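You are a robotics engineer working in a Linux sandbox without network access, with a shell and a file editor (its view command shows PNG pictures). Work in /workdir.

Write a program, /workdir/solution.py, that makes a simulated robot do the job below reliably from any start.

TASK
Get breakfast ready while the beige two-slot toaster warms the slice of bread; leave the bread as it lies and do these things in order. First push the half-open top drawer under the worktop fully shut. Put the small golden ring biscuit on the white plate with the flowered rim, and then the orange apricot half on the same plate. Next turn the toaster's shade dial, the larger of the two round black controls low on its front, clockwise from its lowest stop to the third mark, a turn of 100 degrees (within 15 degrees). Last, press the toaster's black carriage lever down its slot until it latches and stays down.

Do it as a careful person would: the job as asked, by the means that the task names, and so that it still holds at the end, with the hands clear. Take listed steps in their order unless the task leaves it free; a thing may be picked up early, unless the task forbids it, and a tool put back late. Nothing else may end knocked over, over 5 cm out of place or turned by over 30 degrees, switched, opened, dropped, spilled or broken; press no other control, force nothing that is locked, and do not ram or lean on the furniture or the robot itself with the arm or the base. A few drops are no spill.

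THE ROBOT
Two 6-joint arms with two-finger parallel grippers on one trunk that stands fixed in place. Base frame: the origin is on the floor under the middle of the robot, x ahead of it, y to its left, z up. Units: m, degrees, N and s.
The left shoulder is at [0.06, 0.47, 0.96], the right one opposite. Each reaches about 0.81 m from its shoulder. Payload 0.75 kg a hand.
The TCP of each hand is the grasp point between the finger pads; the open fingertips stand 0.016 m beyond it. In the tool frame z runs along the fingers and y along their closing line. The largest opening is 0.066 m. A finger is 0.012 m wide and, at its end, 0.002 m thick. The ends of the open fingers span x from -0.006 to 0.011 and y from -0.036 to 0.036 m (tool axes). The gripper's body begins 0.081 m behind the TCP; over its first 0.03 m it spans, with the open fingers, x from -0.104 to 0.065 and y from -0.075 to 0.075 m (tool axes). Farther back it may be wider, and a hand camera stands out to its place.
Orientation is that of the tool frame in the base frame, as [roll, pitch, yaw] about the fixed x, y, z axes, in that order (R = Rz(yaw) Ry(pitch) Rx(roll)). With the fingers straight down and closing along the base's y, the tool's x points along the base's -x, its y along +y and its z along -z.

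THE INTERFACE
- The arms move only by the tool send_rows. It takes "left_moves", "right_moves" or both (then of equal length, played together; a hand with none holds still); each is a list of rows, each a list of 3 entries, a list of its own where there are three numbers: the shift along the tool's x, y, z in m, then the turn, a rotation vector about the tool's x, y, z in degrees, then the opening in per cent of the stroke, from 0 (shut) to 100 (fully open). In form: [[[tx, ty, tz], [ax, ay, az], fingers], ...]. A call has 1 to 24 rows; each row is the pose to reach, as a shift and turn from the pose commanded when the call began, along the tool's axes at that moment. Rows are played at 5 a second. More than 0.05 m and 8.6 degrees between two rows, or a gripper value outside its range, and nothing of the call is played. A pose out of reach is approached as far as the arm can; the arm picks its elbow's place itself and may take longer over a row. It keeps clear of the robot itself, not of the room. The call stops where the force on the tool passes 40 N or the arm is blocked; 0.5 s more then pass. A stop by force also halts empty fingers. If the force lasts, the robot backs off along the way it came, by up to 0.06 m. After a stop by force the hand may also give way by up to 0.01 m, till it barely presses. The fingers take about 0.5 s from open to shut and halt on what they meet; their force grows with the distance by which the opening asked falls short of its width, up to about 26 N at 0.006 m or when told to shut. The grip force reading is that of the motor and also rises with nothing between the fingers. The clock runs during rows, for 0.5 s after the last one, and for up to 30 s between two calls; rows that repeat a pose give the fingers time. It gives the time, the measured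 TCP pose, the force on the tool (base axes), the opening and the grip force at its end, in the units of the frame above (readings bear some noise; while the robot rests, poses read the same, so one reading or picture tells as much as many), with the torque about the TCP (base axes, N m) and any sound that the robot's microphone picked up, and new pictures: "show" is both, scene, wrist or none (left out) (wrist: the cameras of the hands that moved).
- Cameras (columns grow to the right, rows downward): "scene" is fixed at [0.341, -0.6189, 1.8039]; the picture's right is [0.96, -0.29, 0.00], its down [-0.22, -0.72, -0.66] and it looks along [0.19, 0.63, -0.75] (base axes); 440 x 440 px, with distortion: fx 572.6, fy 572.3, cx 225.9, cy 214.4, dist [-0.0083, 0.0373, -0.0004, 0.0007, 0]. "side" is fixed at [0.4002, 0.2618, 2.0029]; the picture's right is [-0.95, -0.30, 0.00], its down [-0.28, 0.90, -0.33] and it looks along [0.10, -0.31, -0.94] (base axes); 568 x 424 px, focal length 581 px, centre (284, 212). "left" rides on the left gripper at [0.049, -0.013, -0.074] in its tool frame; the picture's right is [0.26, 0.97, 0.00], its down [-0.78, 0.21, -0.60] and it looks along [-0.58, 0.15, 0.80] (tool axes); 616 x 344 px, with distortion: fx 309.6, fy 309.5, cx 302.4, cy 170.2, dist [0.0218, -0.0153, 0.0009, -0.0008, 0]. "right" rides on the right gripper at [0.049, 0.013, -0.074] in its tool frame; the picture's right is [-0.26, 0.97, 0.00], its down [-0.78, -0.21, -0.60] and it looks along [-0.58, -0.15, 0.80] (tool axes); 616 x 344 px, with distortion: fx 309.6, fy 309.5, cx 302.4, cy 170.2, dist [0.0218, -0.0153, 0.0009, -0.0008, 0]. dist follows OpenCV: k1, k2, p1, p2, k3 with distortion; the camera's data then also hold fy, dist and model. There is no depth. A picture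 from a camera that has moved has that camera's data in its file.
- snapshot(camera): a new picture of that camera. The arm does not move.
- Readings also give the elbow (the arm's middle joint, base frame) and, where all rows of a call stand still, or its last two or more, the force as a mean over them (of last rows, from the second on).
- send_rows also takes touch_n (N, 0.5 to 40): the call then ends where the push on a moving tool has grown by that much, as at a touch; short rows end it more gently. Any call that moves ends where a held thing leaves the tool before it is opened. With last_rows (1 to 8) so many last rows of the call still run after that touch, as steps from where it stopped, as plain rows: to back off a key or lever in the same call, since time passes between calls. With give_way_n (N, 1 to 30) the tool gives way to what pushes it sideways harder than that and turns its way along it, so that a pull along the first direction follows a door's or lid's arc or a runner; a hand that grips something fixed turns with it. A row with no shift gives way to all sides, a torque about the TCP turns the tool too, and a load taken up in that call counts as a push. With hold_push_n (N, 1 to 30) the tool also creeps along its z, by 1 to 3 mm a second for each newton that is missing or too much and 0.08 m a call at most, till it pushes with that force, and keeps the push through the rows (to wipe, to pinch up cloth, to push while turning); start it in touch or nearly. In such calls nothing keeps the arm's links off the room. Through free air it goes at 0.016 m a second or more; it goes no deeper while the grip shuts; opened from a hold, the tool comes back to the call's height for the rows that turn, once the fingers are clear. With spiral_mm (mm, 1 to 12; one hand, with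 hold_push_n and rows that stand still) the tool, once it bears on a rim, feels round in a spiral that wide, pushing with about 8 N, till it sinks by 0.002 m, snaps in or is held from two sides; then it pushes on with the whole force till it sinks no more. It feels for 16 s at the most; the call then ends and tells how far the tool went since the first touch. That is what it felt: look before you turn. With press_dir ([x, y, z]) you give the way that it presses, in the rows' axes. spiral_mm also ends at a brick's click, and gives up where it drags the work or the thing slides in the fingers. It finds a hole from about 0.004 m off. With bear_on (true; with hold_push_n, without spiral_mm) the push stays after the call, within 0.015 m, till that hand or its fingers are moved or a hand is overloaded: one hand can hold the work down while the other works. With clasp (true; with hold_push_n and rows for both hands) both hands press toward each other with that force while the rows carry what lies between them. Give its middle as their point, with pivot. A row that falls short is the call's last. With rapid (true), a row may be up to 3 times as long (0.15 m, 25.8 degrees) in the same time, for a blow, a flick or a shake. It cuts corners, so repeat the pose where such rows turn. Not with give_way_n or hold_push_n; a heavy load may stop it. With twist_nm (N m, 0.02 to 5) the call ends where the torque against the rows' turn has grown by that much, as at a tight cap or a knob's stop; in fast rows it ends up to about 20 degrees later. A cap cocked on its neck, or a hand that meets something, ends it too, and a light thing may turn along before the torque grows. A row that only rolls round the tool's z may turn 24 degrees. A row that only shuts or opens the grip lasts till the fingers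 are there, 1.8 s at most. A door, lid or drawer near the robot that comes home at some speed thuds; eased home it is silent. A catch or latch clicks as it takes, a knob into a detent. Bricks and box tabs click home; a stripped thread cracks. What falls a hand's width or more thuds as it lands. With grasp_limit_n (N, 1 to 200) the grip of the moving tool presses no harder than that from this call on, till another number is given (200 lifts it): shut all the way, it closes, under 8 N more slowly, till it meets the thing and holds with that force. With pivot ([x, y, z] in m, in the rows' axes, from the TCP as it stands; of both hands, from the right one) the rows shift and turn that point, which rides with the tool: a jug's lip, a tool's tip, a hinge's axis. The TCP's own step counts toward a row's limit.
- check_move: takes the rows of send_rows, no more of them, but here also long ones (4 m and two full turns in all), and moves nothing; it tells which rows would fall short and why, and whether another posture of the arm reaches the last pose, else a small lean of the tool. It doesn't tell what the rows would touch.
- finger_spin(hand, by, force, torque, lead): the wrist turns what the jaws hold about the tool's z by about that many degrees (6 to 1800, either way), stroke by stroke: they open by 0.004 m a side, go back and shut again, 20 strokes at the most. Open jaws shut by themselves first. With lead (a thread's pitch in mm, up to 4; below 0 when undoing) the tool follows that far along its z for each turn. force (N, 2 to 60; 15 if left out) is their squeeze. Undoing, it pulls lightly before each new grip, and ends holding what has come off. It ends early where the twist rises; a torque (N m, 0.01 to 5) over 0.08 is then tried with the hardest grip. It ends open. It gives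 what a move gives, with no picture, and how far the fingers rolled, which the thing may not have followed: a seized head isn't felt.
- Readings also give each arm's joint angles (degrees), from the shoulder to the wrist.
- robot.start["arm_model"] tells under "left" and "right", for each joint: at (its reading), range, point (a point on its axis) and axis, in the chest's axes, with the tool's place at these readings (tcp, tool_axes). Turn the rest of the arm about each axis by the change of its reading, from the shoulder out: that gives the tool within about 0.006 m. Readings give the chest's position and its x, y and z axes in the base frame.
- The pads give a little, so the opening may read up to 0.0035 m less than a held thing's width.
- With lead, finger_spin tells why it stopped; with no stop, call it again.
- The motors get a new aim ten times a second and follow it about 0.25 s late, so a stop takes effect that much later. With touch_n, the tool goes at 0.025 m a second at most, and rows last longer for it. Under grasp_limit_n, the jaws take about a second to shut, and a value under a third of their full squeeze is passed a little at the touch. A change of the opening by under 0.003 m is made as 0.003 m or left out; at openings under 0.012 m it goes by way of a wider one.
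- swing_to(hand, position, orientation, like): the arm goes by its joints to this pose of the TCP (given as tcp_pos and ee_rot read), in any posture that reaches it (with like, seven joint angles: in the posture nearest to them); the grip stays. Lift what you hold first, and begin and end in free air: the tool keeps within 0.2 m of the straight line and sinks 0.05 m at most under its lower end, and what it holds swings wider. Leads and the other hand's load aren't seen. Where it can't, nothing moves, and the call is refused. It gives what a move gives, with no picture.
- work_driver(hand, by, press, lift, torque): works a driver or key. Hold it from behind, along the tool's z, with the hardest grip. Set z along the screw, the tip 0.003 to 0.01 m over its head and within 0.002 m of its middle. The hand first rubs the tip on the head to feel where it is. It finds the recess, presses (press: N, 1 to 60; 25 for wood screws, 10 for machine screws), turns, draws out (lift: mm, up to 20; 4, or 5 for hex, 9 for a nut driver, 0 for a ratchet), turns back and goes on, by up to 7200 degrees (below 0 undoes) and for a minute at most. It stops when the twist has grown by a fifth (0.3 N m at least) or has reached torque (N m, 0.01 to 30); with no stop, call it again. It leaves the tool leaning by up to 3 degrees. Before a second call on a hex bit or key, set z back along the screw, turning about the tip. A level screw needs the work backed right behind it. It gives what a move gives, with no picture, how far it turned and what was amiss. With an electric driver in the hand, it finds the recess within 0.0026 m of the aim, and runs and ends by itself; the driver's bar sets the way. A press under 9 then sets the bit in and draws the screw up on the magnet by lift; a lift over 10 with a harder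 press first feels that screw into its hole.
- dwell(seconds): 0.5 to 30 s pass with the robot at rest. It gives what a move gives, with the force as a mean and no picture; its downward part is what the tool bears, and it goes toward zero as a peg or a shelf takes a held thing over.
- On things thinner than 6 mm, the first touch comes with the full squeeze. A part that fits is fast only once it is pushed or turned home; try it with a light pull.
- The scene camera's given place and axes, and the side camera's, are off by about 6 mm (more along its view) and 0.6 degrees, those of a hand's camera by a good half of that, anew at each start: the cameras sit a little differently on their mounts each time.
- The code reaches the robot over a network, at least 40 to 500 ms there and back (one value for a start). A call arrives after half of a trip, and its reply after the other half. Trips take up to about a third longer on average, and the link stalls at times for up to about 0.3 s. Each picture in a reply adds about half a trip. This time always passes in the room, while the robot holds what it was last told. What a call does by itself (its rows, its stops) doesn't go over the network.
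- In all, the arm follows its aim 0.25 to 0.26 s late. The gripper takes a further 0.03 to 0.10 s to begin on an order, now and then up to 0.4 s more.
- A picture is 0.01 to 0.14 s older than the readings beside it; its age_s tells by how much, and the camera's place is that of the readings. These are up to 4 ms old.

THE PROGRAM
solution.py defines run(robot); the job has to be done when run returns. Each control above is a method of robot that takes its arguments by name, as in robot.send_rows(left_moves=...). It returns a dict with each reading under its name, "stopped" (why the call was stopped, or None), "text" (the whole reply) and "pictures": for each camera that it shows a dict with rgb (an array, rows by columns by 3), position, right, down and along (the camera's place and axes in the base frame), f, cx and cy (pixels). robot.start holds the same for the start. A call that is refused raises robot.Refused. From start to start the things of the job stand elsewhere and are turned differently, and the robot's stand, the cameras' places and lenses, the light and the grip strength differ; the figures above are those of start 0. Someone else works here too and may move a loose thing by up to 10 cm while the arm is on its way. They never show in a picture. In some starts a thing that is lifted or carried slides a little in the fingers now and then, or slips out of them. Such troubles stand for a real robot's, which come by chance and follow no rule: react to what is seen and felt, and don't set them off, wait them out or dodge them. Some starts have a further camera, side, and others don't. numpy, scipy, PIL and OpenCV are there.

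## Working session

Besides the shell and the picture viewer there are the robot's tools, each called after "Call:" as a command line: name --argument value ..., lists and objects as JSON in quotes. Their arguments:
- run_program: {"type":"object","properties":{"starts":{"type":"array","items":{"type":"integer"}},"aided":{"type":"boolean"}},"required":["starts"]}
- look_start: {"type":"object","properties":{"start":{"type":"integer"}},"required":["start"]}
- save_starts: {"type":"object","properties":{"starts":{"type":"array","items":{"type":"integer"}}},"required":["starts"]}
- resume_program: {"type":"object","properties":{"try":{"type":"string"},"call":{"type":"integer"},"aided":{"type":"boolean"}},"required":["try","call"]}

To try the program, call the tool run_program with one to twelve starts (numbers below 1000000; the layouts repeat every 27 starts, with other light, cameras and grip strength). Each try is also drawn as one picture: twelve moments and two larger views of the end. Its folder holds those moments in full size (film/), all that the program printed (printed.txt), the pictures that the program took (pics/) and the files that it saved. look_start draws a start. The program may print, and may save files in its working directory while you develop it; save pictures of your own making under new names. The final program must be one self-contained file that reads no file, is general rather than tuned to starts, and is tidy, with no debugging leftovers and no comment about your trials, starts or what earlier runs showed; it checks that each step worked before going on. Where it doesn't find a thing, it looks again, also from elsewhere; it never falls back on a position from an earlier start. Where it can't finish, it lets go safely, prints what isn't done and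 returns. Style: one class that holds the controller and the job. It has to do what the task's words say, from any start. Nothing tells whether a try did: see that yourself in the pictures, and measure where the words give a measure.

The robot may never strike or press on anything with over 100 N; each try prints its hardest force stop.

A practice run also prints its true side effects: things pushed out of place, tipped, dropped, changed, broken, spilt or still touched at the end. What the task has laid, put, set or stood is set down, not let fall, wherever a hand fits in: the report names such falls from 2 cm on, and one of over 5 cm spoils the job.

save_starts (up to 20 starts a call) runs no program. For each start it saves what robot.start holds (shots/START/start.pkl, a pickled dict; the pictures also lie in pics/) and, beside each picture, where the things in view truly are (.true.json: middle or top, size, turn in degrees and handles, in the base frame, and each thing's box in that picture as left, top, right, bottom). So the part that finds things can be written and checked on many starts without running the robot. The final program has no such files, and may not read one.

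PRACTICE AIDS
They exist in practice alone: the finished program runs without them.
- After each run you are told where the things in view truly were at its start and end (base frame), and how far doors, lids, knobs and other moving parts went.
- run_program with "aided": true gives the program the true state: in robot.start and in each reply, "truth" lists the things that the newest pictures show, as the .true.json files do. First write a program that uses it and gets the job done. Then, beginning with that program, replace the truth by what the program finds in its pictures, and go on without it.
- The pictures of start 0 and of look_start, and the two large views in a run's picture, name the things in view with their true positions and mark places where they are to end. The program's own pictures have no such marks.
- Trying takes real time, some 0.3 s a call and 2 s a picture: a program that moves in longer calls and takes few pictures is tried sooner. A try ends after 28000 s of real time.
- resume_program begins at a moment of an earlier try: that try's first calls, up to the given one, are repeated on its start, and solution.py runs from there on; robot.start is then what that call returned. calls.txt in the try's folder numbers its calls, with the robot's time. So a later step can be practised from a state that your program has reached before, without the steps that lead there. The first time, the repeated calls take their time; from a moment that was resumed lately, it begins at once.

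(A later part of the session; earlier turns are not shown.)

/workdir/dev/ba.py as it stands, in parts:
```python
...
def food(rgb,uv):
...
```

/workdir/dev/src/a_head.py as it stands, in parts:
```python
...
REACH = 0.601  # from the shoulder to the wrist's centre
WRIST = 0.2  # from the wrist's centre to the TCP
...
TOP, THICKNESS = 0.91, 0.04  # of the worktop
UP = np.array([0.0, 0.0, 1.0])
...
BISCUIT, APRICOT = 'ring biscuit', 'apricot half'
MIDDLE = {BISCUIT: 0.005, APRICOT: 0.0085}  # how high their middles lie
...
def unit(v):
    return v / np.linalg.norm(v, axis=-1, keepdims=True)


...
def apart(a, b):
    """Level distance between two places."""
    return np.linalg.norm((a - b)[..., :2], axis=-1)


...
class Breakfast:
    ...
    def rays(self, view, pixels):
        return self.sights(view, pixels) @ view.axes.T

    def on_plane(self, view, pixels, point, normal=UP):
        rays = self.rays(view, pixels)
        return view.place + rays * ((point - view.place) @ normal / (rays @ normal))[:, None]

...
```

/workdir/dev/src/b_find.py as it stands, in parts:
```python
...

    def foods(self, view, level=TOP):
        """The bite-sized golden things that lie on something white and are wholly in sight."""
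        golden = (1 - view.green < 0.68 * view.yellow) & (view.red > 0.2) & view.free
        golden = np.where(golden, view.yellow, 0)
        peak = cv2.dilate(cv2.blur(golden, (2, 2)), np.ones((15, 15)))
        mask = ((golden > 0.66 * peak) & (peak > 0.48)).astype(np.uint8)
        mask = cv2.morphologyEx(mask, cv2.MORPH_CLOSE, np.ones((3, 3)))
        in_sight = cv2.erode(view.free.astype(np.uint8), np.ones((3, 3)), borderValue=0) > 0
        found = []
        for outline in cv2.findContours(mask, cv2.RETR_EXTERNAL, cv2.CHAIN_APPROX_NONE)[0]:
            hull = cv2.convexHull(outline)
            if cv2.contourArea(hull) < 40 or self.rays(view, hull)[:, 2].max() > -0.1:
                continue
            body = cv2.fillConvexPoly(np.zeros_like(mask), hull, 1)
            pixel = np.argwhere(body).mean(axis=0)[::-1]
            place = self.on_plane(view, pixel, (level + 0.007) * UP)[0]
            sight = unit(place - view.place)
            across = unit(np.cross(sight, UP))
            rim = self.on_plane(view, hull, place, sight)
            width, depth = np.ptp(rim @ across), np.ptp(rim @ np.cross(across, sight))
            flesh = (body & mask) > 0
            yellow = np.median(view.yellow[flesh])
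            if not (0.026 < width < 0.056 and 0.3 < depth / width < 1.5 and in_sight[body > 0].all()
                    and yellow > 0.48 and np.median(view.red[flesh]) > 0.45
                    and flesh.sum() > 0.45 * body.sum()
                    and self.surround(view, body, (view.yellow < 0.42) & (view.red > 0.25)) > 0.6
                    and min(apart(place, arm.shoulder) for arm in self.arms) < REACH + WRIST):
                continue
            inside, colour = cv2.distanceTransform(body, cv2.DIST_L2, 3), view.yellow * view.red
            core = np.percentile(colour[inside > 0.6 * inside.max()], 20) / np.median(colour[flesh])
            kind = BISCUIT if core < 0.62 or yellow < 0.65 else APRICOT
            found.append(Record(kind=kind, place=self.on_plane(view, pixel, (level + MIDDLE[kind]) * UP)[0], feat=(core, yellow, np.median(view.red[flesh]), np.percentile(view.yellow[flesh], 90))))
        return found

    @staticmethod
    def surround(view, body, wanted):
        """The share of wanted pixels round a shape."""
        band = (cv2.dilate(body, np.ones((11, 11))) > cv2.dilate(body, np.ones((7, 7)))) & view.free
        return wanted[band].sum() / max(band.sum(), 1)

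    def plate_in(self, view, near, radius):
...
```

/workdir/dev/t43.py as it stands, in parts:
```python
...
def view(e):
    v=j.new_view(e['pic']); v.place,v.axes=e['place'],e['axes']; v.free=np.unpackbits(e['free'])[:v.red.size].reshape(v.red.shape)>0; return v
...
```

View /workdir/dev/a.png

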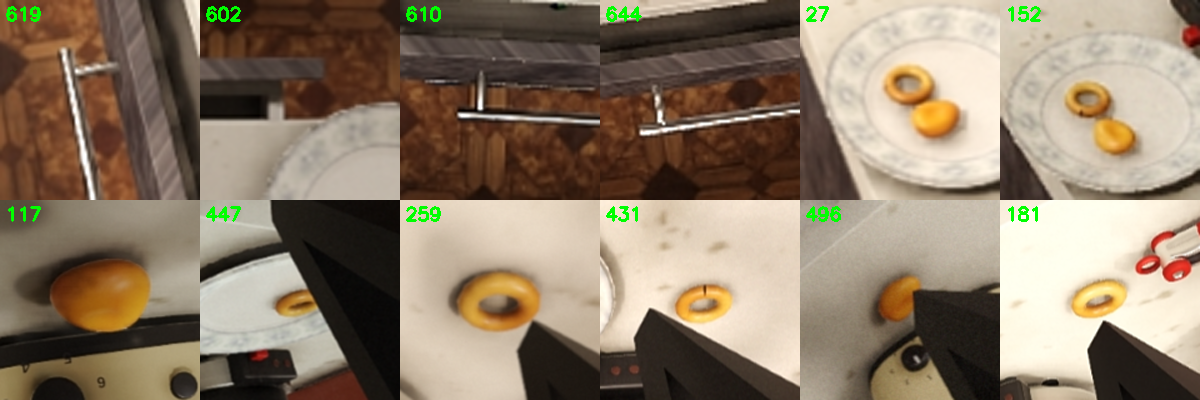

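```bash
cd /workdir/dev; python3 - <<'E'
p='/workdir/dev/src/b_find.py'; s=open(p).read()
old=s[s.index('    def foods('):s.index('    @staticmethod\n    def surround(')]
new='''    def foods(self, view, level=TOP):
        """The bite-sized golden things that are wholly in sight, the brightest first."""
        golden = (1 - view.green < 0.68 * view.yellow) & (view.red > 0.2) & view.free
        golden = np.where(golden, view.yellow, 0)
        peak = cv2.dilate(cv2.blur(golden, (2, 2)), np.ones((15, 15)))
        mask = ((golden > 0.66 * peak) & (peak > 0.48)).astype(np.uint8)
        mask = cv2.morphologyEx(mask, cv2.MORPH_CLOSE, np.ones((3, 3)))
        found = []
        for outline in cv2.findContours(mask, cv2.RETR_EXTERNAL, cv2.CHAIN_APPROX_NONE)[0]:
            if cv2.contourArea(cv2.convexHull(outline)) < 40:
                continue
            spread = outline[:, 0] - outline[:, 0].mean(axis=0)
            half = spread @ np.linalg.eigh(spread.T @ spread)[1][:, 1] > 0
            for parts in ([outline], [outline[half], outline[~half]]):  # two may touch
                foods = [self.food_in(view, mask, cv2.convexHull(part), level) for part in parts]
                if all(foods):
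                    found += foods
                    break
        return sorted(found, key=lambda food: -food.light)

    def food_in(self, view, mask, hull, level):
        """The food with this hull, if its size and colour fit and it lies on something white."""
        if self.rays(view, hull)[:, 2].max() > -0.1:
            return None
        body = cv2.fillConvexPoly(np.zeros_like(mask), hull, 1)
        pixel, flesh = np.argwhere(body).mean(axis=0)[::-1], (body & mask) > 0
        place = self.on_plane(view, pixel, (level + 0.007) * UP)[0]
        sight = unit(place - view.place)
        across = unit(np.cross(sight, UP))
        rim = self.on_plane(view, hull, place, sight)
        width, depth = np.ptp(rim @ across), np.ptp(rim @ np.cross(across, sight))
        yellow, light = np.median(view.yellow[flesh]), np.median(view.red[flesh])
        in_sight = cv2.erode(view.free.astype(np.uint8), np.ones((3, 3)), borderValue=0)
        if not (0.026 < width < 0.056 and 0.3 < depth / width < 1.5 and in_sight[body > 0].all()
                and yellow > 0.48 and light > 0.55 and flesh.sum() > 0.45 * body.sum()
                and self.surround(view, body, (view.yellow < 0.45) & (view.red > 0.2)) > 0.4
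                and min(apart(place, arm.shoulder) for arm in self.arms) < REACH + WRIST):
            return None
        inside = cv2.distanceTransform(body, cv2.DIST_L2, 3)
        core = np.median((view.yellow * view.red)[inside > 0.6 * inside.max()])
        kind = BISCUIT if core < 0.52 else APRICOT  # the ring has a hole there
        return Record(kind=kind, light=light, feat=(core, np.percentile((view.yellow * view.red)[inside > 0.6 * inside.max()],20),yellow,light,self.surround(view, body, (view.yellow < 0.45) & (view.red > 0.2))),
                      place=self.on_plane(view, pixel, (level + MIDDLE[kind]) * UP)[0])

'''
s=s.replace(old,new); open(p,'w').write(s)
E
time python3 t43.py
```

```text
     ('apri', 'miss') ('hand', 'calibrate') 1 496:_start6/47
('hand', 'calibrate', 'apri', 'ok') 29 [0.55 0.72 0.58 0.74 0.84 0.99] [2.85 0.83 0.76 0.8  1.01 1.  ] [6.87 0.87 0.84 0.83 1.1  1.  ]
     ('ring', 'miss') ('hand', 'calibrate') 1 181:start20/23
('hand', 'calibrate', 'ring', 'ok') 65 [0.18 0.15 0.1  0.53 0.69 1.  ] [2.82 0.33 0.19 0.61 0.89 1.  ] [9.25 0.5  0.37 0.7  0.98 1.  ]
('hand', 'pick', 'apri', 'ok') 41 [0.35 0.61 0.44 0.68 0.78 0.69] [4.16 0.71 0.65 0.81 0.89 1.  ] [13.85  0.84  0.75  0.84  1.02  1.  ]
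('hand', 'pick', 'ring', 'ok') 23 [0.38 0.24 0.12 0.67 0.64 0.98] [3.59 0.31 0.14 0.72 0.74 1.  ] [12.35  0.55  0.25  0.74  0.85  1.  ]
     ('ring', 'wrong') ('hand', 'pick') 1 72:_start2/227
     ('apri', 'miss') ('hand', 'sight_food') 1 447:start16/161
('hand', 'sight_food', 'apri', 'ok') 88 [1.   0.34 0.27 0.56 0.76 0.97] [3.55 0.69 0.6  0.74 1.   1.  ] [9.64 0.87 0.8  0.85 1.07 1.  ]
     ('apri', 'wrong') ('hand', 'sight_food') 18 137:_start4/177 188:start20/139 291:start12/175 381:start15/138 384:start15/152 385:start15/155
     ('ring', 'miss') ('hand', 'sight_food') 1 259:start11/102
('hand', 'sight_food', 'ring', 'ok') 47 [0.78 0.12 0.09 0.59 0.79 1.  ] [3.11 0.15 0.13 0.68 0.88 1.  ] [9.37 0.19 0.15 0.72 0.95 1.  ]
('hand', 'sight_plate', 'apri', 'ok') 21 [1.45 0.65 0.43 0.72 0.79 1.  ] [3.4  0.71 0.69 0.84 0.84 1.  ] [6.8  0.84 0.82 0.85 1.   1.  ]
     ('ring', 'miss') ('hand', 'sight_plate') 1 431:start16/100
('hand', 'sight_plate', 'ring', 'ok') 64 [0.66 0.11 0.07 0.53 0.77 1.  ] [3.54 0.18 0.12 0.63 0.93 1.  ] [13.35  0.4   0.22  0.7   0.99  1.  ]
('scene', 'overview', 'apri', 'ok') 152 [0.57 0.75 0.67 0.67 0.99 0.86] [11.69  0.81  0.77  0.73  1.03  1.  ] [38.46  0.88  0.85  0.79  1.06  1.  ]
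('scene', 'overview', 'ring', 'ok') 152 [1.24 0.16 0.1  0.51 0.7  0.84] [13.26  0.25  0.16  0.58  0.86  1.  ] [36.81  0.42  0.38  0.63  0.95  1.  ]
('side', 'overview', 'apri', 'ok') 42 [1.41 0.79 0.73 0.66 1.01 0.91] [6.63 0.84 0.81 0.75 1.05 1.  ] [17.62  0.88  0.86  0.78  1.08  1.  ]
('side', 'overview', 'ring', 'ok') 42 [0.73 0.1  0.06 0.52 0.82 0.9 ] [5.36 0.14 0.1  0.57 0.92 1.  ] [14.82  0.22  0.13  0.61  0.96  1.  ]
real	0m14.403s
user	0m14.126s
sys	0m0.576s
```

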